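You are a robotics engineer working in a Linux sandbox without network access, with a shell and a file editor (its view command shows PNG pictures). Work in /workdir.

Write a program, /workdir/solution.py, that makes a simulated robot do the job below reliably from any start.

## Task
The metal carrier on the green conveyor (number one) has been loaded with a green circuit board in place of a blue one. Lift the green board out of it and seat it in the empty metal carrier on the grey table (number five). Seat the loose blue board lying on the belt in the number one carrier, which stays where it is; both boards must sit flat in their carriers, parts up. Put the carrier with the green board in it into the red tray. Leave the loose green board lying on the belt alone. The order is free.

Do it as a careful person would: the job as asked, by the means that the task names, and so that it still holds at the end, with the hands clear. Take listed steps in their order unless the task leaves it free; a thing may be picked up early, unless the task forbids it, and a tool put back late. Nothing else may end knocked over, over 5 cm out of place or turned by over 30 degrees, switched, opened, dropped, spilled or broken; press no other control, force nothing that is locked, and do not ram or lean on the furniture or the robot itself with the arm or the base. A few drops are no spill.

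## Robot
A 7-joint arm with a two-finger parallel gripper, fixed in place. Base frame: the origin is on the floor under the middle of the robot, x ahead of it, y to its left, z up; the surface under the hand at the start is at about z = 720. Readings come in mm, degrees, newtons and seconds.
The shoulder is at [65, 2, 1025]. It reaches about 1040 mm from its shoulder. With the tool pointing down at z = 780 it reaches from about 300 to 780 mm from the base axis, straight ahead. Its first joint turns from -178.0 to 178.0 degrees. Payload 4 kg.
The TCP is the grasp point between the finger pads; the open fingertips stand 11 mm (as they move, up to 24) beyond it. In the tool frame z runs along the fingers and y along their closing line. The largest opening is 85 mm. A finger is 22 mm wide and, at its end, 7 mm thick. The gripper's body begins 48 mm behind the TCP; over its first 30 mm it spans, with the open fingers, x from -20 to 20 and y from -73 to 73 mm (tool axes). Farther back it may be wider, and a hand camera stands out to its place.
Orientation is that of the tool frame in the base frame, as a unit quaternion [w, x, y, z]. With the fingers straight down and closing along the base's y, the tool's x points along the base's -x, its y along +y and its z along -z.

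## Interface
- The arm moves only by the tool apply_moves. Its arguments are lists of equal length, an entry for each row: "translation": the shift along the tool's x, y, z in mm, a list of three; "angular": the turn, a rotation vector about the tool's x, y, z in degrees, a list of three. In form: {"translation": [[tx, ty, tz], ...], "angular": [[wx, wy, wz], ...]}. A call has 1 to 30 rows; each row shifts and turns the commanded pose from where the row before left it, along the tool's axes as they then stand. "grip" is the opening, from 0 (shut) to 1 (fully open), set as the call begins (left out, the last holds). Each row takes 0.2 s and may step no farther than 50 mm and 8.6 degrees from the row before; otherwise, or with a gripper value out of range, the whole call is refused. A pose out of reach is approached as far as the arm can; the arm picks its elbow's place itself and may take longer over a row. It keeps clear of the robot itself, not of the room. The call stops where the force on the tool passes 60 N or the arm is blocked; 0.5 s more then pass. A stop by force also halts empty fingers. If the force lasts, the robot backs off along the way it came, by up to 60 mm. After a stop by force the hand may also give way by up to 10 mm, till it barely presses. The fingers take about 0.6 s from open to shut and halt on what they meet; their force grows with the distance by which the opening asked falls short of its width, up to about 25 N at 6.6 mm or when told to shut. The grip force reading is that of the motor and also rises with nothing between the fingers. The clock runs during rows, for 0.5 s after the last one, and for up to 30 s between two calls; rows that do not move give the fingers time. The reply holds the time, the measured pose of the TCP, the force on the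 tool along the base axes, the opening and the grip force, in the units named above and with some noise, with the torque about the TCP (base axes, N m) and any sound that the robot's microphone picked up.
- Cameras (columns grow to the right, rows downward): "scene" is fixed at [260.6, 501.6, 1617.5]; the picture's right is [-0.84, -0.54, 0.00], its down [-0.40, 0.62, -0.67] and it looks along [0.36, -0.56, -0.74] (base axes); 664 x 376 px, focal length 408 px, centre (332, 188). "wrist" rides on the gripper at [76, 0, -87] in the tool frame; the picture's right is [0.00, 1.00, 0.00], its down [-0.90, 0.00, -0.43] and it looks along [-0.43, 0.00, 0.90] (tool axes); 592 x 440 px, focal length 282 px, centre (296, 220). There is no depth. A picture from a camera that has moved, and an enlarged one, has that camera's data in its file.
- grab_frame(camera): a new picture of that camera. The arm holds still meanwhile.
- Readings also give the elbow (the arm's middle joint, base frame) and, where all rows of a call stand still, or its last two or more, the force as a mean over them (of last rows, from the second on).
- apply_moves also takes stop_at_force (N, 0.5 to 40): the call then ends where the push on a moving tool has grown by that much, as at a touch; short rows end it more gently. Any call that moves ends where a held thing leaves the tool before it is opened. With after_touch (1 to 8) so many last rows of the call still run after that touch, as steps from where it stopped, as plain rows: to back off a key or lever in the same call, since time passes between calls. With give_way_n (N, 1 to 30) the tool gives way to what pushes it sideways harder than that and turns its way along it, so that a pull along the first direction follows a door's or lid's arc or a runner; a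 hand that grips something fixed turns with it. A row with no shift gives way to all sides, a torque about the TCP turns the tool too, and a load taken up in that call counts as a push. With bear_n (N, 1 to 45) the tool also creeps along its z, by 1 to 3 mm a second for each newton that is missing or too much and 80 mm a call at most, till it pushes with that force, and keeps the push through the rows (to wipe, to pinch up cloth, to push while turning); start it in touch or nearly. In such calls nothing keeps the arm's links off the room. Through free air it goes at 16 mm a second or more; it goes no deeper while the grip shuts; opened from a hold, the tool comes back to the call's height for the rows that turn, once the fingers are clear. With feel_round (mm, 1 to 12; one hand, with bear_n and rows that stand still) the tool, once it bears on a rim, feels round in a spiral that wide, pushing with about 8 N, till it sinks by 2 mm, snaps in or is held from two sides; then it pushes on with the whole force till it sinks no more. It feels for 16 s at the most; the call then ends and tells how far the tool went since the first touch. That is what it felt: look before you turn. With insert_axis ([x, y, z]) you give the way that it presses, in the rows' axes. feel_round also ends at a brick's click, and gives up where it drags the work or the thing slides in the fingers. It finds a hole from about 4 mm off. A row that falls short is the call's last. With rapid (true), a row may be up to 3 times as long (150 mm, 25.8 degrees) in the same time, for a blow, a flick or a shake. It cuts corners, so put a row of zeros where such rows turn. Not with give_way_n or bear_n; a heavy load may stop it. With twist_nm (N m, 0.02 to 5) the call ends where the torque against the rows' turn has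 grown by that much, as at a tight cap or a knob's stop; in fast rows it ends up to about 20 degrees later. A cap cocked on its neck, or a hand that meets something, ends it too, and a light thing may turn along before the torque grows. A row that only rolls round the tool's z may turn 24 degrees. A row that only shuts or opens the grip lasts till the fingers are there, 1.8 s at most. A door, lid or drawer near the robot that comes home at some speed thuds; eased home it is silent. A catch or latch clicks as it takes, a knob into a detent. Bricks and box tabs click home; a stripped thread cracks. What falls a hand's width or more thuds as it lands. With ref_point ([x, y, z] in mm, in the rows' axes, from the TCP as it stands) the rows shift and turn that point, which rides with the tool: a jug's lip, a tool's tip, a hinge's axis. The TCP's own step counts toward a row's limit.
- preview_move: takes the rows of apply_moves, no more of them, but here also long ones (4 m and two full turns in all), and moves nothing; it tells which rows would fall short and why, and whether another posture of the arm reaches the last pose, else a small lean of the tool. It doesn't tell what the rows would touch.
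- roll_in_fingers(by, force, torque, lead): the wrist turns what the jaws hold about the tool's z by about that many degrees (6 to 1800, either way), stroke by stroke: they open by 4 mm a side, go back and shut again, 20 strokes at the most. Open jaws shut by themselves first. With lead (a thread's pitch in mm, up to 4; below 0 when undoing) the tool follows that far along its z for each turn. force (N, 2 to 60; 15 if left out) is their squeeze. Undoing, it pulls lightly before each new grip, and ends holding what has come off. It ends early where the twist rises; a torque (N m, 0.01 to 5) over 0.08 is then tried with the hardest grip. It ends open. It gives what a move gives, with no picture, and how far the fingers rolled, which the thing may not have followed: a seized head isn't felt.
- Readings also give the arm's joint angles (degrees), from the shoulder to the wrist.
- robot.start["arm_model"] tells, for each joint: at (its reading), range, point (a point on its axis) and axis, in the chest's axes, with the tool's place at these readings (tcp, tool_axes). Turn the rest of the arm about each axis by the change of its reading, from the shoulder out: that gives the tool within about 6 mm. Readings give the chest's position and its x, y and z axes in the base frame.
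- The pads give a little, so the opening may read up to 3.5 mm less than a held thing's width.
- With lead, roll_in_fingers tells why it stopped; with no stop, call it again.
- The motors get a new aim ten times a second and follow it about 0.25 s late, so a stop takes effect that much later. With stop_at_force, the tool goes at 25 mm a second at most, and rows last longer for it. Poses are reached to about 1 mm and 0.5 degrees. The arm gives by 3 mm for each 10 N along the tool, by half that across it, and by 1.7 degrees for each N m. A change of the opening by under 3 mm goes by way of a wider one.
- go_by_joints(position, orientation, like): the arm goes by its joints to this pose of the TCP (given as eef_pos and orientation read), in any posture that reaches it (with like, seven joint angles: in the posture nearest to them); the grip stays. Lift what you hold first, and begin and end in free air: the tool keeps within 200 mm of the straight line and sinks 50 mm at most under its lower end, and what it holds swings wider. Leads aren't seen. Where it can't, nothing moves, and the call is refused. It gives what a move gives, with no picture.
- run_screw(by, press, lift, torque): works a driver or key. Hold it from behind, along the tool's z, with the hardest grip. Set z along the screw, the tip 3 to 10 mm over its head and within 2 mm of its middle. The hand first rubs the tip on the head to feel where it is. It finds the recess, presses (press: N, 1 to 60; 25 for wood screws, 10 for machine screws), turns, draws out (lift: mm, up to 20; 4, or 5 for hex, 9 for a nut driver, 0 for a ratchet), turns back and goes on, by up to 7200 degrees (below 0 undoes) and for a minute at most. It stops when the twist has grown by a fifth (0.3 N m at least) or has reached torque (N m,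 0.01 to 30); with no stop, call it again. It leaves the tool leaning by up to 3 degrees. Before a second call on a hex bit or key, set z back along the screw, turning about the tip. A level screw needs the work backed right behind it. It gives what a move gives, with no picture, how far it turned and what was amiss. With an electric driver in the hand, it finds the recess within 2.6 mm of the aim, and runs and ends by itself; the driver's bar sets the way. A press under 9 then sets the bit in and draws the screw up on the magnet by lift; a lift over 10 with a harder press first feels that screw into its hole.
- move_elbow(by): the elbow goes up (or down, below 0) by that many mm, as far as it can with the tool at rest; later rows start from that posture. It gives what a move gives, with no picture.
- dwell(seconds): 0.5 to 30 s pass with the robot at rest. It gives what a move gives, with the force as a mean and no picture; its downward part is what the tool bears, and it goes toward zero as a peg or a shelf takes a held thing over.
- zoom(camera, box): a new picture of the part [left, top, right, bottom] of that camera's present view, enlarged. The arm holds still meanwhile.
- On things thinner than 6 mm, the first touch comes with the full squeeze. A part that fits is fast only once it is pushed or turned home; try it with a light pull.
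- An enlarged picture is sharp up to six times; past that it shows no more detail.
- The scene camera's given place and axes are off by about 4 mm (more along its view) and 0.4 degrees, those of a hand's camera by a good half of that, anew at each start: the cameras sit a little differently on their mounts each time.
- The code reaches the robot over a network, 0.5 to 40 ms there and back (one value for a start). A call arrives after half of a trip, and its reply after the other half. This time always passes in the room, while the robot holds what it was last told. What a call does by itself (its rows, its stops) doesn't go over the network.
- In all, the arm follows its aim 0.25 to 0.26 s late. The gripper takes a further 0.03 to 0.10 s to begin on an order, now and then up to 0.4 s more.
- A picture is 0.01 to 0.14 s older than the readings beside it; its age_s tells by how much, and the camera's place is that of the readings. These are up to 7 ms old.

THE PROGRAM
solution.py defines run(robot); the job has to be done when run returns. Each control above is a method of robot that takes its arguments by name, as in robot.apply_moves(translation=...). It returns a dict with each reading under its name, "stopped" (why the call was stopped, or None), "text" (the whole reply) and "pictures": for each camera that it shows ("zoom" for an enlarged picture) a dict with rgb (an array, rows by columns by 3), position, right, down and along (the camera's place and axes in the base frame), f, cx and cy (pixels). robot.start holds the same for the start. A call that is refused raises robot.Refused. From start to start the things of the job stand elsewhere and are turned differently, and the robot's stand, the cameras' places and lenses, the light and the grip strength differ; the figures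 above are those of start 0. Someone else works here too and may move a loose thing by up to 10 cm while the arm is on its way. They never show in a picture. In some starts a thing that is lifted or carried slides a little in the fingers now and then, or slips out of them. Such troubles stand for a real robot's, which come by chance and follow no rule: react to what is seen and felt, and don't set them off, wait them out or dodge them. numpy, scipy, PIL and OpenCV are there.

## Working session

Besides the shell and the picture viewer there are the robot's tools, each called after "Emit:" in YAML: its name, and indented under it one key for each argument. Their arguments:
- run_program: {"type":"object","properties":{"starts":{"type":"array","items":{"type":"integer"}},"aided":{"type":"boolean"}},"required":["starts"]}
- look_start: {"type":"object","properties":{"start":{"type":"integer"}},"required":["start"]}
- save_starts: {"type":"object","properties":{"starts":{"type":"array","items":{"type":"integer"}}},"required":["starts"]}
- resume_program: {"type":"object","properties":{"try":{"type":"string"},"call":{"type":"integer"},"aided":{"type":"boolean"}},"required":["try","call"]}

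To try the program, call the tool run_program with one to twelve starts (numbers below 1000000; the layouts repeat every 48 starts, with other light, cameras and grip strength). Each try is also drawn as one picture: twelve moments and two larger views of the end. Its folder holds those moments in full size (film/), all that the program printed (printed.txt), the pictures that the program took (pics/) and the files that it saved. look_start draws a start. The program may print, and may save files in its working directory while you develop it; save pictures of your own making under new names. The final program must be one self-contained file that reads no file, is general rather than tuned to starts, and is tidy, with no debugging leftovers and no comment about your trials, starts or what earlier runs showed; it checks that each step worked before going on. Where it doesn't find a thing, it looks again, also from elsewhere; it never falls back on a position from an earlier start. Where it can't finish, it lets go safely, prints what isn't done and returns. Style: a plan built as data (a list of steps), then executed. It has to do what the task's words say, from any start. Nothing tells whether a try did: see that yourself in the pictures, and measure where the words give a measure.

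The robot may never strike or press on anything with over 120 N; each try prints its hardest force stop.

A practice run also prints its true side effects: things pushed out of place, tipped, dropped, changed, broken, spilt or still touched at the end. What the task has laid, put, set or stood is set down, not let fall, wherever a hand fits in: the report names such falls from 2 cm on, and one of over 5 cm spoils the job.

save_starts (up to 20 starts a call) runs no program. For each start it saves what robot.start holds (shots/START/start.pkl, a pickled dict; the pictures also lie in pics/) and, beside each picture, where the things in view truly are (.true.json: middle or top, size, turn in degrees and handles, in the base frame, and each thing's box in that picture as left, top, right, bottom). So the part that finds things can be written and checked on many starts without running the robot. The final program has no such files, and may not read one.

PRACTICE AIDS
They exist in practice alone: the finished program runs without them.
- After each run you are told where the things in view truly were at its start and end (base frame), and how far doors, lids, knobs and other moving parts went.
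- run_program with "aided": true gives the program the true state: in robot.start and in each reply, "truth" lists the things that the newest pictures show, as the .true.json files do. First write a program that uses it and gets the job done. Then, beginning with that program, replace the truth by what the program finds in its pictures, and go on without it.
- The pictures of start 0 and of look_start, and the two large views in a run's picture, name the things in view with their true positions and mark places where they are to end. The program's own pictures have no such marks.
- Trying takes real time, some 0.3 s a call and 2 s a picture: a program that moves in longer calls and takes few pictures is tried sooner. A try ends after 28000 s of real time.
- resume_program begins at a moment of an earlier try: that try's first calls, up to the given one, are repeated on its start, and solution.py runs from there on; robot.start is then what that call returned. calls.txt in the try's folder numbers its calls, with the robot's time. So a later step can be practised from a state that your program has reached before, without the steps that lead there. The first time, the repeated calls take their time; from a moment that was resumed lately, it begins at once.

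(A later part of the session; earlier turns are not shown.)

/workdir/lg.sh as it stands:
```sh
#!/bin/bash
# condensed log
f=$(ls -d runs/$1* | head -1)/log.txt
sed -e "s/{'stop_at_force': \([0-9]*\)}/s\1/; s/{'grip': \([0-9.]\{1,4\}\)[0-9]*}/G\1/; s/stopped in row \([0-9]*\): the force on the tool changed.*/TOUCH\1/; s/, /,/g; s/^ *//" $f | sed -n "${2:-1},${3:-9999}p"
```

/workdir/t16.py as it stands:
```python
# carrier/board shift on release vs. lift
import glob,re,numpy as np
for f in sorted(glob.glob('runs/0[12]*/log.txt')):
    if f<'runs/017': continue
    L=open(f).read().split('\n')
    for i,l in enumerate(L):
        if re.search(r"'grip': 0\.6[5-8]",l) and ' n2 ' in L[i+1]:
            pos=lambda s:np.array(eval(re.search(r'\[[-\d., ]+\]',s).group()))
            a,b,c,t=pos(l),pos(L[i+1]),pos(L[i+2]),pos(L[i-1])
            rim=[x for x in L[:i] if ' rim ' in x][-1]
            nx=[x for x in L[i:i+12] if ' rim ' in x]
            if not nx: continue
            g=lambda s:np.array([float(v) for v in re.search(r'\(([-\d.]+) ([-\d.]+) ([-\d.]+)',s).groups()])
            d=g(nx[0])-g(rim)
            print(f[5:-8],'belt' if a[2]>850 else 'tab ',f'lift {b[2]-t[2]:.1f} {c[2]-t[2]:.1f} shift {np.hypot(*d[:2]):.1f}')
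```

Emit:
run_program:
  starts: [51,55,60,61,62,63,64,65,66,67]

```text
start 51: the program ran to its end; ended at 249 s after 120 calls; force stops 0; side effects: none; picture: runs/026_start51/film.png
truly, at the start (base frame, mm): circuit board middle [853.0, -158.0, 878.0], turned -90.0 degrees; seat of the number five carrier top [474.0, -57.0, 743.0], turned 62.0 degrees; circuit board middle [879.0, 111.0, 857.0], turned -126.0 degrees; seat of the number one carrier top [853.0, -158.0, 873.0], turned -90.0 degrees; number five board carrier middle [474.0, -57.0, 733.0], turned 62.0 degrees; reject tray top [501.0, -303.0, 723.0], turned 73.0 degrees; station selector middle [500.0, 255.0, 784.0], turned to 60.0 degrees (shut 0.0, open 120.0); speed dial middle [500.0, 325.0, 784.0], turned to 60.0 degrees (shut 0.0, open 120.0); green start button middle [500.0, 190.0, 779.0], slid to -0.0 (shut 0.0, open 5.0); direction switch middle [500.0, 395.0, 784.0], turned to 90.0 degrees (shut 0.0, open 90.0); black stop button middle [500.0, 130.0, 779.0], slid to -0.0 (shut 0.0, open 5.0); red emergency stop middle [595.0, 135.0, 799.0], slid to 0.0 (shut 0.0, open 8.0); left amplifier lead middle [686.0, 243.0, 814.0]; left cylinder cable middle [682.0, 109.0, 851.0]; left switch lead middle [674.0, 67.0, 853.0]; main switch middle [500.0, 465.0, 784.0], turned to 90.0 degrees (shut 0.0, open 90.0)
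truly, at the end (base frame, mm): circuit board middle [502.0, -303.0, 752.0], turned 153.0 degrees; seat of the number five carrier top [502.0, -303.0, 747.0], turned -27.0 degrees; circuit board middle [852.0, -158.0, 878.0], turned -90.0 degrees; seat of the number one carrier top [852.0, -158.0, 873.0], turned -90.0 degrees; number five board carrier middle [502.0, -303.0, 737.0], turned -27.0 degrees; reject tray top [501.0, -303.0, 723.0], turned 73.0 degrees; number one board carrier middle [852.0, -158.0, 863.0], turned -90.0 degrees; left far clamp jaw middle [938.0, -72.0, 870.0], slid to 0.0 (shut 0.0, open 55.0); left second amplifier lead middle [691.0, -67.0, 846.0]; right amplifier lead middle [686.0, -257.0, 814.0]; left near clamp jaw middle [739.0, 85.0, 870.0], slid to 0.3 (shut 0.0, open 60.0); left switch lead middle [674.0, 67.0, 853.0]; right near clamp jaw middle [739.0, -415.0, 870.0], slid to 0.3 (shut 0.0, open 60.0); right cylinder cable middle [682.0, -391.0, 851.0]; left cylinder cable middle [682.0, 109.0, 851.0]; circuit board middle [832.0, -485.0, 857.0], turned -82.0 degrees
truly, parts that move: station selector turns from 0 (shut) to 120 (open) degrees: 60 at the start, 60 to 60 on the way, 60 at the end; speed dial turns from 0 (shut) to 120 (open) degrees: 60 at the start, 60 to 60 on the way, 60 at the end; green start button slides from 0 (shut) to 5 (open) mm: -0 at the start, -0 to -0 on the way, -0 at the end; direction switch turns from 0 (shut) to 90 (open) degrees: 90 at the start, 90 to 90 on the way, 90 at the end; black stop button slides from 0 (shut) to 5 (open) mm: -0 at the start, -0 to -0 on the way, -0 at the end; red emergency stop slides from 0 (shut) to 8 (open) mm: 0 at the start, 0 to 0 on the way, 0 at the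 end; main switch turns from 0 (shut) to 90 (open) degrees: 90 at the start, 90 to 90 on the way, 90 at the end; left near clamp jaw slides from 0 (shut) to 60 (open) mm: 0.3 at the start, 0.3 to 0.3 on the way, 0.3 at the end

start 55: the program ran to its end; ended at 395 s after 214 calls; force stops 0; side effects: none; picture: runs/026_start55/film.png
truly, at the start (base frame, mm): circuit board middle [830.0, -135.0, 878.0], turned -90.0 degrees; seat of the number five carrier top [476.0, -37.0, 743.0], turned -42.0 degrees; circuit board middle [825.0, 272.0, 857.0], turned -176.0 degrees; seat of the number one carrier top [830.0, -135.0, 873.0], turned -90.0 degrees; number five board carrier middle [476.0, -37.0, 733.0], turned -42.0 degrees; reject tray top [501.0, -192.0, 723.0], turned -7.0 degrees; right switch lead middle [674.0, -233.0, 853.0]; right cylinder cable middle [682.0, -191.0, 851.0]; reject tray middle [501.0, -192.0, 737.0], turned -7.0 degrees; right fibre loop middle [690.0, -290.0, 829.0]; right near clamp jaw middle [739.0, -215.0, 870.0], slid to 0.3 (shut 0.0, open 60.0)
truly, at the end (base frame, mm): circuit board middle [501.0, -191.0, 752.0], turned -107.0 degrees; seat of the number five carrier top [502.0, -192.0, 747.0], turned -107.0 degrees; circuit board middle [830.0, -135.0, 878.0], turned 90.0 degrees; seat of the number one carrier top [831.0, -135.0, 873.0], turned -90.0 degrees; number five board carrier middle [502.0, -192.0, 737.0], turned -107.0 degrees; reject tray top [501.0, -192.0, 723.0], turned -7.0 degrees; number one board carrier middle [831.0, -135.0, 863.0], turned -90.0 degrees; right near clamp jaw middle [739.0, -215.0, 870.0], slid to 0.3 (shut 0.0, open 60.0); right cylinder cable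 middle [682.0, -191.0, 851.0]; right switch lead middle [674.0, -233.0, 853.0]; right amplifier lead middle [686.0, -57.0, 814.0]; right far clamp jaw middle [938.0, -372.0, 870.0], slid to 0.0 (shut 0.0, open 55.0); left far clamp jaw middle [939.0, 128.0, 870.0], slid to 0.0 (shut 0.0, open 55.0); circuit board middle [809.0, -462.0, 857.0], turned -82.0 degrees; reject tray middle [501.0, -192.0, 737.0], turned -7.0 degrees; left near clamp jaw middle [739.0, 285.0, 870.0], slid to 0.3 (shut 0.0, open 60.0)
truly, parts that move: right near clamp jaw slides from 0 (shut) to 60 (open) mm: 0.3 at the start, 0.3 to 0.3 on the way, 0.3 at the end; black stop button slides from 0 (shut) to 5 (open) mm: -0 at the start, -0 to -0 on the way, -0 at the end; left near clamp jaw slides from 0 (shut) to 60 (open) mm: 0.3 at the start, 0.3 to 0.3 on the way, 0.3 at the end; left far clamp jaw slides from 0 (shut) to 55 (open) mm: 0 at the start, 0 to 0 on the way, 0 at the end; right far clamp jaw slides from 0 (shut) to 55 (open) mm: 0 at the start, 0 to 0 on the way, 0 at the end; red emergency stop slides from 0 (shut) to 8 (open) mm: 0 at the start, 0 to 0 on the way, 0 at the end; green start button slides from 0 (shut) to 5 (open) mm: -0 at the start, -0 to -0 on the way, -0 at the end; station selector turns from 0 (shut) to 120 (open) degrees: 60 at the start, 60 to 60 on the way, 60 at the end
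  did not work: the green board slipped out of the fingers
  did not work: the green board slipped out of the fingers
  did not work: the green board slipped out of the fingers
  did not work: the green board slipped out of the fingers
  did not work: carrier five slipped out of the fingers

start 60: the program ran to its end; ended at 226 s after 121 calls; force stops 0; side effects: none; picture: runs/026_start60/film.png
truly, at the start (base frame, mm): circuit board middle [853.0, -99.0, 878.0], turned -90.0 degrees; seat of the number five carrier top [455.0, 198.0, 743.0], turned 139.0 degrees; circuit board middle [808.0, 155.0, 857.0], turned 20.0 degrees; seat of the number one carrier top [853.0, -99.0, 873.0], turned -90.0 degrees; number five board carrier middle [455.0, 198.0, 733.0], turned 139.0 degrees; reject tray top [450.0, -75.0, 723.0], turned 44.0 degrees; right switch lead middle [674.0, -133.0, 853.0]
truly, at the end (base frame, mm): circuit board middle [450.0, -76.0, 752.0], turned -56.0 degrees; seat of the number five carrier top [451.0, -75.0, 747.0], turned 124.0 degrees; circuit board middle [852.0, -100.0, 878.0], turned 90.0 degrees; seat of the number one carrier top [852.0, -99.0, 873.0], turned -90.0 degrees; number five board carrier middle [451.0, -75.0, 737.0], turned 124.0 degrees; reject tray top [450.0, -75.0, 723.0], turned 44.0 degrees; number one board carrier middle [852.0, -99.0, 863.0], turned -90.0 degrees; right near clamp jaw middle [739.0, -115.0, 870.0], slid to 0.3 (shut 0.0, open 60.0); right cylinder cable middle [682.0, -91.0, 851.0]; right switch lead middle [674.0, -133.0, 853.0]; right far clamp jaw middle [938.0, -272.0, 870.0], slid to 0.0 (shut 0.0, open 55.0); right amplifier lead middle [686.0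, 43.0, 814.0]; circuit board middle [832.0, -426.0, 857.0], turned -82.0 degrees; left far clamp jaw middle [938.0, 228.0, 870.0], slid to 0.0 (shut 0.0, open 55.0)
truly, parts that move: right near clamp jaw slides from 0 (shut) to 60 (open) mm: 0.3 at the start, 0.3 to 0.3 on the way, 0.3 at the end; left far clamp jaw slides from 0 (shut) to 55 (open) mm: 0 at the start, 0 to 0 on the way, 0 at the end; right far clamp jaw slides from 0 (shut) to 55 (open) mm: 0 at the start, 0 to 0 on the way, 0 at the end; left near clamp jaw slides from 0 (shut) to 60 (open) mm: 0.3 at the start, 0.3 to 0.3 on the way, 0.3 at the end; black stop button slides from 0 (shut) to 5 (open) mm: -0 at the start, -0 to -0 on the way, -0 at the end; red emergency stop slides from 0 (shut) to 8 (open) mm: 0 at the start, 0 to 0 on the way, 0 at the end

start 61: the program ran to its end; ended at 219 s after 117 calls; force stops 0; side effects: none; picture: runs/026_start61/film.png
truly, at the start (base frame, mm): circuit board middle [853.0, 15.0, 878.0], turned -90.0 degrees; seat of the number five carrier top [516.0, 251.0, 743.0], turned -24.0 degrees; circuit board middle [818.0, 355.0, 857.0], turned 8.0 degrees; seat of the number one carrier top [853.0, 15.0, 873.0], turned -90.0 degrees; number five board carrier middle [516.0, 251.0, 733.0], turned -24.0 degrees; reject tray top [481.0, 4.0, 723.0], turned 87.0 degrees; right switch lead middle [674.0, -33.0, 853.0]; right cylinder cable middle [682.0, 9.0, 851.0]
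truly, at the end (base frame, mm): circuit board middle [481.0, 3.0, 752.0], turned -173.0 degrees; seat of the number five carrier top [481.0, 3.0, 747.0], turned -174.0 degrees; circuit board middle [853.0, 14.0, 878.0], turned -90.0 degrees; seat of the number one carrier top [852.0, 13.0, 873.0], turned -90.0 degrees; number five board carrier middle [481.0, 3.0, 737.0], turned -174.0 degrees; reject tray top [481.0, 4.0, 723.0], turned 87.0 degrees; number one board carrier middle [852.0, 13.0, 863.0], turned -90.0 degrees; right near clamp jaw middle [739.0, -15.0, 870.0], slid to 0.3 (shut 0.0, open 60.0); right cylinder cable middle [682.0, 9.0, 851.0]; right switch lead middle [674.0, -33.0, 853.0]; right far clamp jaw middle [938.0, -172.0, 870.0], slid to 0.0 (shut 0.0, open 55.0); right amplifier lead middle [686.0, 143.0, 814.0]; circuit board middle [832.0, -312.0, 857.0], turned -82.0 degrees; left far clamp jaw middle [939.0, 328.0, 870.0], slid to 0.0 (shut 0.0, open 55.0); reject tray middle [481.0, 4.0, 737.0], turned 87.0 degrees
truly, parts that move: right near clamp jaw slides from 0 (shut) to 60 (open) mm: 0.3 at the start, 0.3 to 0.3 on the way, 0.3 at the end; left far clamp jaw slides from 0 (shut) to 55 (open) mm: 0 at the start, 0 to 0 on the way, 0 at the end; right far clamp jaw slides from 0 (shut) to 55 (open) mm: 0 at the start, 0 to 0 on the way, 0 at the end; left near clamp jaw slides from 0 (shut) to 60 (open) mm: 0.3 at the start, 0.3 to 0.3 on the way, 0.3 at the end; red emergency stop slides from 0 (shut) to 8 (open) mm: 0 at the start, 0 to 0 on the way, 0 at the end

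start 62: the program ran to its end; ended at 211 s after 106 calls; force stops 0; side effects: none; picture: runs/026_start62/film.png
truly, at the start (base frame, mm): circuit board middle [853.0, -169.0, 878.0], turned -90.0 degrees; seat of the number five carrier top [488.0, -101.0, 743.0], turned 9.0 degrees; circuit board middle [826.0, 124.0, 857.0], turned -73.0 degrees; seat of the number one carrier top [853.0, -169.0, 873.0], turned -90.0 degrees; number five board carrier middle [488.0, -101.0, 733.0], turned 9.0 degrees; reject tray top [501.0, -459.0, 723.0], turned 58.0 degrees; left switch lead middle [674.0, 67.0, 853.0]; left second amplifier lead middle [691.0, -67.0, 846.0]; black stop button middle [500.0, 130.0, 779.0], slid to -0.0 (shut 0.0, open 5.0); left fibre loop middle [689.0, 11.0, 830.0]; left cylinder cable middle [682.0, 109.0, 851.0]; red emergency stop middle [595.0, 135.0, 799.0], slid to 0.0 (shut 0.0, open 8.0); left near clamp jaw middle [739.0, 85.0, 870.0], slid to 0.3 (shut 0.0, open 60.0); green start button middle [500.0, 190.0, 779.0], slid to -0.0 (shut 0.0, open 5.0)
truly, at the end (base frame, mm): circuit board middle [503.0, -461.0, 752.0], turned 138.0 degrees; seat of the number five carrier top [503.0, -461.0, 747.0], turned -42.0 degrees; circuit board middle [852.0, -167.0, 878.0], turned -90.0 degrees; seat of the number one carrier top [852.0, -166.0, 873.0], turned -90.0 degrees; number five board carrier middle [503.0, -461.0, 737.0], turned -42.0 degrees; reject tray top [501.0, -459.0, 723.0], turned 58.0 degrees; number one board carrier middle [852.0, -166.0, 863.0], turned -90.0 degrees; left far clamp jaw middle [938.0, -72.0, 870.0], slid to 0.0 (shut 0.0, open 55.0); left second amplifier lead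 middle [691.0, -67.0, 846.0]; right amplifier lead middle [686.0, -257.0, 814.0]; left near clamp jaw middle [739.0, 85.0, 870.0], slid to 0.3 (shut 0.0, open 60.0); right near clamp jaw middle [739.0, -415.0, 870.0], slid to 0.3 (shut 0.0, open 60.0); right cylinder cable middle [682.0, -391.0, 851.0]; left switch lead middle [674.0, 67.0, 853.0]; left cylinder cable middle [682.0, 109.0, 851.0]; circuit board middle [832.0, -496.0, 857.0], turned -82.0 degrees
truly, parts that move: black stop button slides from 0 (shut) to 5 (open) mm: -0 at the start, -0 to -0 on the way, -0 at the end; red emergency stop slides from 0 (shut) to 8 (open) mm: 0 at the start, 0 to 0 on the way, 0 at the end; left near clamp jaw slides from 0 (shut) to 60 (open) mm: 0.3 at the start, 0.3 to 0.3 on the way, 0.3 at the end; green start button slides from 0 (shut) to 5 (open) mm: -0 at the start, -0 to -0 on the way, -0 at the end; station selector turns from 0 (shut) to 120 (open) degrees: 60 at the start, 60 to 60 on the way, 60 at the end; right near clamp jaw slides from 0 (shut) to 60 (open) mm: 0.3 at the start, 0.3 to 0.3 on the way, 0.3 at the end; left far clamp jaw slides from 0 (shut) to 55 (open) mm: 0 at the start, 0 to 0 on the way, 0 at the end; right far clamp jaw slides from 0 (shut) to 55 (open) mm: 0 at the start, 0 to 0 on the way, 0 at the end

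start 63: the program ran to its end; ended at 254 s after 142 calls; force stops 0; side effects: none; picture: runs/026_start63/film.png
truly, at the start (base frame, mm): circuit board middle [853.0, -4.0, 878.0], turned -90.0 degrees; seat of the number five carrier top [449.0, 303.0, 743.0], turned -25.0 degrees; circuit board middle [825.0, 268.0, 857.0], turned -19.0 degrees; seat of the number one carrier top [853.0, -4.0, 873.0], turned -90.0 degrees; number five board carrier middle [449.0, 303.0, 733.0], turned -25.0 degrees; reject tray top [528.0, -106.0, 723.0], turned 84.0 degrees; right switch lead middle [674.0, -133.0, 853.0]; right cylinder cable middle [682.0, -91.0, 851.0]; right fibre loop middle [690.0, -190.0, 829.0]; reject tray middle [528.0, -106.0, 737.0], turned 84.0 degrees; right near clamp jaw middle [739.0, -115.0, 870.0], slid to 0.3 (shut 0.0, open 60.0); right second amplifier lead middle [692.0, -284.0, 822.0]; right amplifier lead middle [686.0, 43.0, 814.0]
truly, at the end (base frame, mm): circuit board middle [529.0, -106.0, 752.0], turned -96.0 degrees; seat of the number five carrier top [528.0, -106.0, 747.0], turned -96.0 degrees; circuit board middle [853.0, -5.0, 878.0], turned -90.0 degrees; seat of the number one carrier top [852.0, -4.0, 873.0], turned -90.0 degrees; number five board carrier middle [528.0, -106.0, 737.0], turned -96.0 degrees; reject tray top [528.0, -106.0, 723.0], turned 84.0 degrees; number one board carrier middle [852.0, -4.0, 863.0], turned -90.0 degrees; right near clamp jaw middle [739.0, -115.0, 870.0], slid to 0.3 (shut 0.0, open 60.0); right cylinder cable middle [682.0, -91.0, 851.0]; right amplifier lead middle [686.0, 43.0, 814.0]; right switch lead middle [674.0, -133.0, 853.0]; left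 far clamp jaw middle [939.0, 228.0, 870.0], slid to 0.0 (shut 0.0, open 55.0); right far clamp jaw middle [938.0, -272.0, 870.0], slid to 0.0 (shut 0.0, open 55.0); circuit board middle [832.0, -331.0, 857.0], turned -82.0 degrees; reject tray middle [528.0, -106.0, 737.0], turned 84.0 degrees; left near clamp jaw middle [739.0, 385.0, 870.0], slid to 0.3 (shut 0.0, open 60.0)
truly, parts that move: right near clamp jaw slides from 0 (shut) to 60 (open) mm: 0.3 at the start, 0.3 to 0.3 on the way, 0.3 at the end; black stop button slides from 0 (shut) to 5 (open) mm: -0 at the start, -0 to -0 on the way, -0 at the end; left far clamp jaw slides from 0 (shut) to 55 (open) mm: 0 at the start, 0 to 0 on the way, 0 at the end; right far clamp jaw slides from 0 (shut) to 55 (open) mm: 0 at the start, 0 to 0 on the way, 0 at the end; left near clamp jaw slides from 0 (shut) to 60 (open) mm: 0.3 at the start, 0.3 to 0.3 on the way, 0.3 at the end; red emergency stop slides from 0 (shut) to 8 (open) mm: 0 at the start, 0 to 0 on the way, 0 at the end; green start button slides from 0 (shut) to 5 (open) mm: -0 at the start, -0 to -0 on the way, -0 at the end; station selector turns from 0 (shut) to 120 (open) degrees: 60 at the start, 60 to 60 on the way, 60 at the end
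  did not work: the green board slipped out of the fingers
  did not work: the blue board slipped out of the fingers

start 64: the program ran to its end; ended at 228 s after 126 calls; force stops 0; side effects: none; picture: runs/026_start64/film.png
truly, at the start (base frame, mm): circuit board middle [853.0, -13.0, 878.0], turned -90.0 degrees; seat of the number five carrier top [523.0, 337.0, 743.0], turned 176.0 degrees; circuit board middle [829.0, 242.0, 857.0], turned -84.0 degrees; seat of the number one carrier top [853.0, -13.0, 873.0], turned -90.0 degrees; number five board carrier middle [523.0, 337.0, 733.0], turned 176.0 degrees; reject tray top [452.0, -57.0, 723.0], turned -15.0 degrees
truly, at the end (base frame, mm): circuit board middle [453.0, -57.0, 752.0], turned -115.0 degrees; seat of the number five carrier top [453.0, -57.0, 747.0], turned 65.0 degrees; circuit board middle [852.0, -14.0, 878.0], turned -90.0 degrees; seat of the number one carrier top [853.0, -13.0, 873.0], turned -90.0 degrees; number five board carrier middle [453.0, -57.0, 737.0], turned 65.0 degrees; reject tray top [452.0, -57.0, 723.0], turned -15.0 degrees; number one board carrier middle [853.0, -13.0, 863.0], turned -90.0 degrees; right near clamp jaw middle [739.0, -65.0, 870.0], slid to 0.3 (shut 0.0, open 60.0); right cylinder cable middle [682.0, -41.0, 851.0]; right switch lead middle [674.0, -83.0, 853.0]; right fibre loop middle [690.0, -140.0, 829.0]; right amplifier lead middle [686.0, 93.0, 814.0]; right far clamp jaw middle [938.0, -222.0, 870.0], slid to 0.0 (shut 0.0, open 55.0); left far clamp jaw middle [939.0, 278.0, 870.0], slid to 0.0 (shut 0.0, open 55.0); circuit board middle [832.0, -340.0, 857.0], turned -82.0 degrees
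truly, parts that move: right near clamp jaw slides from 0 (shut) to 60 (open) mm: 0.3 at the start, 0.3 to 0.3 on the way, 0.3 at the end; black stop button slides from 0 (shut) to 5 (open) mm: -0 at the start, -0 to -0 on the way, -0 at the end; red emergency stop slides from 0 (shut) to 8 (open) mm: 0 at the start, 0 to 0 on the way, 0 at the end; left near clamp jaw slides from 0 (shut) to 60 (open) mm: 0.3 at the start, 0.3 to 0.3 on the way, 0.3 at the end; station selector turns from 0 (shut) to 120 (open) degrees: 60 at the start, 60 to 60 on the way, 60 at the end; speed dial turns from 0 (shut) to 120 (open) degrees: 60 at the start, 60 to 60 on the way, 60 at the end; green start button slides from 0 (shut) to 5 (open) mm: -0 at the start, -0 to -0 on the way, -0 at the end; left far clamp jaw slides from 0 (shut) to 55 (open) mm: 0 at the start, 0 to 0 on the way, 0 at the end

start 65: the program ran to its end; ended at 384 s after 170 calls; force stops 0; side effects: none; picture: runs/026_start65/film.png
truly, at the start (base frame, mm): circuit board middle [853.0, -208.0, 878.0], turned -90.0 degrees; seat of the number five carrier top [462.0, -20.0, 743.0], turned 49.0 degrees; circuit board middle [878.0, 22.0, 857.0], turned 6.0 degrees; seat of the number one carrier top [853.0, -208.0, 873.0], turned -90.0 degrees; number five board carrier middle [462.0, -20.0, 733.0], turned 49.0 degrees; reject tray top [445.0, -281.0, 723.0], turned -91.0 degrees; left second amplifier lead middle [691.0, -67.0, 846.0]; left switch lead middle [674.0, 67.0, 853.0]; left fibre loop middle [689.0, 11.0, 830.0]; black stop button middle [500.0, 130.0, 779.0], slid to -0.0 (shut 0.0, open 5.0)
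truly, at the end (base frame, mm): circuit board middle [445.0, -281.0, 752.0], turned 169.0 degrees; seat of the number five carrier top [445.0, -281.0, 747.0], turned -11.0 degrees; circuit board middle [852.0, -209.0, 878.0], turned 90.0 degrees; seat of the number one carrier top [853.0, -208.0, 873.0], turned -90.0 degrees; number five board carrier middle [445.0, -281.0, 737.0], turned -11.0 degrees; reject tray top [445.0, -281.0, 723.0], turned -91.0 degrees; number one board carrier middle [853.0, -208.0, 863.0], turned -90.0 degrees; left far clamp jaw middle [938.0, -72.0, 870.0], slid to 0.0 (shut 0.0, open 55.0); right amplifier lead middle [686.0, -257.0, 814.0]; left second amplifier lead middle [691.0, -67.0, 846.0]; right near clamp jaw middle [739.0, -415.0, 870.0], slid to 0.3 (shut 0.0, open 60.0); right cylinder cable middle [682.0, -391.0, 851.0]; right switch lead middle [674.0, -433.0, 853.0]; left near clamp jaw middle [739.0, 85.0, 870.0], slid to 0.3 (shut 0.0, open 60.0); left switch lead middle [674.0, 67.0, 853.0]; circuit board middle [832.0, -535.0, 857.0], turned -82.0 degrees
truly, parts that move: black stop button slides from 0 (shut) to 5 (open) mm: -0 at the start, -0 to -0 on the way, -0 at the end; red emergency stop slides from 0 (shut) to 8 (open) mm: 0 at the start, 0 to 0 on the way, 0 at the end; left near clamp jaw slides from 0 (shut) to 60 (open) mm: 0.3 at the start, 0.3 to 0.3 on the way, 0.3 at the end; green start button slides from 0 (shut) to 5 (open) mm: -0 at the start, -0 to -0 on the way, -0 at the end; right near clamp jaw slides from 0 (shut) to 60 (open) mm: 0.3 at the start, 0.3 to 0.3 on the way, 0.3 at the end; left far clamp jaw slides from 0 (shut) to 55 (open) mm: 0 at the start, 0 to 0 on the way, 0 at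 the end; right far clamp jaw slides from 0 (shut) to 55 (open) mm: 0 at the start, 0 to 0 on the way, 0 at the end; station selector turns from 0 (shut) to 120 (open) degrees: 60 at the start, 60 to 60 on the way, 60 at the end
  did not work: the green board slipped out of the fingers
  given up for now: no better place for carrier five can be reached

start 66: the program ran to its end; ended at 204 s after 104 calls; force stops 0; side effects: none; picture: runs/026_start66/film.png
truly, at the start (base frame, mm): circuit board middle [853.0, -153.0, 878.0], turned -90.0 degrees; seat of the number five carrier top [473.0, -49.0, 743.0], turned 160.0 degrees; circuit board middle [891.0, 138.0, 857.0], turned -93.0 degrees; seat of the number one carrier top [853.0, -153.0, 873.0], turned -90.0 degrees; number five board carrier middle [473.0, -49.0, 733.0], turned 160.0 degrees; reject tray top [449.0, -371.0, 723.0], turned 34.0 degrees
truly, at the end (base frame, mm): circuit board middle [450.0, -372.0, 752.0], turned -66.0 degrees; seat of the number five carrier top [449.0, -371.0, 747.0], turned 114.0 degrees; circuit board middle [853.0, -153.0, 878.0], turned -90.0 degrees; seat of the number one carrier top [853.0, -154.0, 873.0], turned -90.0 degrees; number five board carrier middle [449.0, -371.0, 737.0], turned 114.0 degrees; reject tray top [449.0, -371.0, 723.0], turned 34.0 degrees; number one board carrier middle [853.0, -154.0, 863.0], turned -90.0 degrees; right near clamp jaw middle [739.0, -315.0, 870.0], slid to 0.3 (shut 0.0, open 60.0); right amplifier lead middle [686.0, -157.0, 814.0]; left far clamp jaw middle [938.0, 28.0, 870.0], slid to 0.0 (shut 0.0, open 55.0); right cylinder cable middle [682.0, -291.0, 851.0]; right switch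 lead middle [674.0, -333.0, 853.0]; right fibre loop middle [690.0, -390.0, 829.0]; circuit board middle [832.0, -480.0, 857.0], turned -82.0 degrees; right far clamp jaw middle [938.0, -472.0, 870.0], slid to 0.0 (shut 0.0, open 55.0); left near clamp jaw middle [739.0, 185.0, 870.0], slid to 0.3 (shut 0.0, open 60.0)
truly, parts that move: black stop button slides from 0 (shut) to 5 (open) mm: -0 at the start, -0 to -0 on the way, -0 at the end; green start button slides from 0 (shut) to 5 (open) mm: -0 at the start, -0 to -0 on the way, -0 at the end; red emergency stop slides from 0 (shut) to 8 (open) mm: 0 at the start, 0 to 0 on the way, 0 at the end; left near clamp jaw slides from 0 (shut) to 60 (open) mm: 0.3 at the start, 0.3 to 0.3 on the way, 0.3 at the end; right near clamp jaw slides from 0 (shut) to 60 (open) mm: 0.3 at the start, 0.3 to 0.3 on the way, 0.3 at the end; left far clamp jaw slides from 0 (shut) to 55 (open) mm: 0 at the start, 0 to 0 on the way, 0 at the end; right far clamp jaw slides from 0 (shut) to 55 (open) mm: 0 at the start, 0 to 0 on the way, 0 at the end; station selector turns from 0 (shut) to 120 (open) degrees: 60 at the start, 60 to 60 on the way, 60 at the end

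start 67: the program ran to its end; ended at 286 s after 154 calls; force stops 0; side effects: none; picture: runs/026_start67/film.png
truly, at the start (base frame, mm): circuit board middle [853.0, -177.0, 878.0], turned -90.0 degrees; seat of the number five carrier top [521.0, -91.0, 743.0], turned -56.0 degrees; circuit board middle [883.0, 107.0, 857.0], turned 8.0 degrees; seat of the number one carrier top [853.0, -177.0, 873.0], turned -90.0 degrees; number five board carrier middle [521.0, -91.0, 733.0], turned -56.0 degrees; reject tray top [489.0, -367.0, 723.0], turned -162.0 degrees
truly, at the end (base frame, mm): circuit board middle [490.0, -368.0, 752.0], turned -81.0 degrees; seat of the number five carrier top [490.0, -368.0, 747.0], turned -81.0 degrees; circuit board middle [852.0, -177.0, 878.0], turned 90.0 degrees; seat of the number one carrier top [853.0, -177.0, 873.0], turned -90.0 degrees; number five board carrier middle [490.0, -368.0, 737.0], turned -81.0 degrees; reject tray top [489.0, -367.0, 723.0], turned -162.0 degrees; number one board carrier middle [853.0, -177.0, 863.0], turned -90.0 degrees; left far clamp jaw middle [938.0, -72.0, 870.0], slid to 0.0 (shut 0.0, open 55.0); left second amplifier lead middle [691.0, -67.0, 846.0]; right amplifier lead middle [686.0, -257.0, 814.0]; right near clamp jaw middle [739.0, -415.0, 870.0], slid to 0.3 (shut 0.0, open 60.0); right cylinder cable middle [682.0, -391.0, 851.0]; left near clamp jaw middle [739.0, 85.0, 870.0], slid to 0.3 (shut 0.0, open 60.0); right switch lead middle [674.0, -433.0, 853.0]; left cylinder cable middle [682.0, 109.0, 851.0]; circuit board middle [832.0, -504.0, 857.0], turned -82.0 degrees
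truly, parts that move: black stop button slides from 0 (shut) to 5 (open) mm: -0 at the start, -0 to -0 on the way, -0 at the end; red emergency stop slides from 0 (shut) to 8 (open) mm: 0 at the start, 0 to 0 on the way, 0 at the end; left near clamp jaw slides from 0 (shut) to 60 (open) mm: 0.3 at the start, 0.3 to 0.3 on the way, 0.3 at the end; green start button slides from 0 (shut) to 5 (open) mm: -0 at the start, -0 to -0 on the way, -0 at the end; station selector turns from 0 (shut) to 120 (open) degrees: 60 at the start, 60 to 60 on the way, 60 at the end; right near clamp jaw slides from 0 (shut) to 60 (open) mm: 0.3 at the start, 0.3 to 0.3 on the way, 0.3 at the end; left far clamp jaw slides from 0 (shut) to 55 (open) mm: 0 at the start, 0 to 0 on the way, 0 at the end; right far clamp jaw slides from 0 (shut) to 55 (open) mm: 0 at the start, 0 to 0 on the way, 0 at the end
  did not work: the blue board slipped out of the fingers
  did not work: the blue board slipped out of the fingers
  did not work: the blue board slipped out of the fingers
```

```bash
cd /workdir; ./lg.sh 026_start55 | grep -E -B1 '^(did|given|PICK)' | grep -v '^--' | cut -c1-210; echo; ./lg.sh 026_start65 | grep -E -B1 '^(did|given|PICK)' | grep -v '^--' | cut -c1-210; tail -qn1 runs/026*/log.txt | tr '\n' ' '; python3 t16.py | grep 026_ | awk '{printf "%s/%s ", $4,$7}'
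```

```text
seat the green board in carrier five
PICK green w54 m1.00 at (829.7 -135.2 873.0 y-90.4 t0.0) tips 3.0 tool (828.0 -135.7 899.3 y179.6 t25.0)
#35 t108 n3 G1.0 [474.3,-151.2,862.8] F[-0.2,0.5,0.3] g85.2 q[-25,29,16,116,-51,43,117]  
did not work: the green board slipped out of the fingers
seat the green board in carrier five
PICK green w54 m0.45 at (515.3 -204.7 725.0 y-117.2 t0.0) tips 1.5 tool (505.6 -200.2 749.6 y152.8 t20.0)
#52 t140 n3 G1.0 [469.5,-43.0,824.0] F[-0.2,-0.1,-0.1] g85.0 q[0,31,27,123,-60,38,122]  
did not work: the green board slipped out of the fingers
lay the green board ready
PICK green w6 m0.45 at (479.1 -42.0 743.6 y-42.3 t24.2) tips 3.4 tool (506.0 -29.3 776.3 y-128.4 t21.9)
#67 t164 n3 G1.0 [506.8,-28.8,815.3] F[0.3,0.7,0.8] g85.2 q[52,50,70,124,-73,34,115]  
did not work: the green board slipped out of the fingers
lay the green board ready
PICK green w6 m0.30 at (483.2 -42.6 737.2 y-42.4 t24.8) tips 3.4 tool (493.1 -46.6 774.0 y-132.4 t25.3)
seat the green board in carrier five
PICK green w54 m1.00 at (466.5 89.2 721.0 y-15.5 t0.0) tips 1.5 tool (466.6 87.4 745.8 y-105.5 t25.0)
#99 t219 n3 G1.0 [456.9,-148.7,830.0] F[-0.2,0.5,0.4] g85.0 q[-1,44,56,116,-69,68,146]  
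did not work: the green board slipped out of the fingers
seat the green board in carrier five
PICK green w54 m0.84 at (454.0 -138.4 756.4 y-40.8 t0.0) tips 1.5 tool (446.1 -148.4 781.2 y-130.8 t25.0)
put carrier five into the red tray
PICK five w68 m0.92 at (482.7 -43.2 720.0 y-43.6 t0.0) tips 6.0 tool (480.2 -45.8 745.0 y-133.6 t12.0)
#136 t269 n3 G1.0 [487.4,-115.5,835.0] F[0.3,-0.6,-0.3] g85.2 q[21,45,66,115,-66,58,105]  
did not work: carrier five slipped out of the fingers
put carrier five into the red tray
PICK five w68 m0.92 at (482.8 -48.1 720.0 y-45.4 t0.0) tips 6.0 tool (480.3 -50.6 745.0 y-135.4 t12.0)
lay the blue board ready
PICK blue w6 m0.80 at (827.7 270.2 851.0 y-175.9 t0.0) tips 3.4 tool (831.2 230.3 881.7 y-175.9 t25.0)
seat the blue board in carrier one
PICK blue w54 m0.95 at (829.0 212.1 851.0 y149.8 t0.0) tips 1.5 tool (826.6 209.1 875.8 y-120.2 t30.0)

make room round carrier five
PICK five w68 m1.00 at (463.5 -20.3 720.0 y49.0 t0.0) tips 6.0 tool (463.5 -20.3 743.1 y139.0 t0.0)
seat the green board in carrier five
PICK green w54 m0.95 at (853.1 -208.4 873.0 y-90.1 t0.0) tips 3.0 tool (849.3 -208.9 899.3 y179.9 t30.0)
#54 t153 n3 G1.0 [472.1,73.3,873.9] F[-0.5,-0.7,0.1] g85.0 q[79,76,103,115,-60,68,-23]  
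did not work: the green board slipped out of the fingers
make room round carrier five
given up for now: no better place for carrier five can be reached
lay the green board ready
PICK green w6 m0.30 at (404.5 55.5 721.0 y-60.9 t0.0) tips 3.4 tool (378.0 67.6 750.2 y-150.9 t5.0)
seat the green board in carrier five
PICK green w54 m1.00 at (445.9 -134.7 721.0 y-30.0 t0.0) tips 1.5 tool (445.5 -136.5 745.8 y-120.0 t25.0)
put carrier five into the red tray
PICK five w68 m1.00 at (468.1 -9.9 720.0 y-149.1 t0.0) tips 6.0 tool (468.1 -9.9 743.1 y120.9 t0.0)
lay the blue board ready
PICK blue w6 m0.80 at (879.5 17.9 851.0 y5.6 t0.0) tips 3.4 tool (867.9 57.0 881.7 y-174.4 t25.0)
seat the blue board in carrier one
PICK blue w54 m0.95 at (850.3 15.0 851.0 y59.9 t0.0) tips 1.5 tool (847.3 17.4 875.8 y149.9 t30.0)
cpu 55 cpu 69 cpu 39 cpu 45 cpu 47 cpu 42 cpu 39 cpu 151 cpu 47 cpu 55 
```

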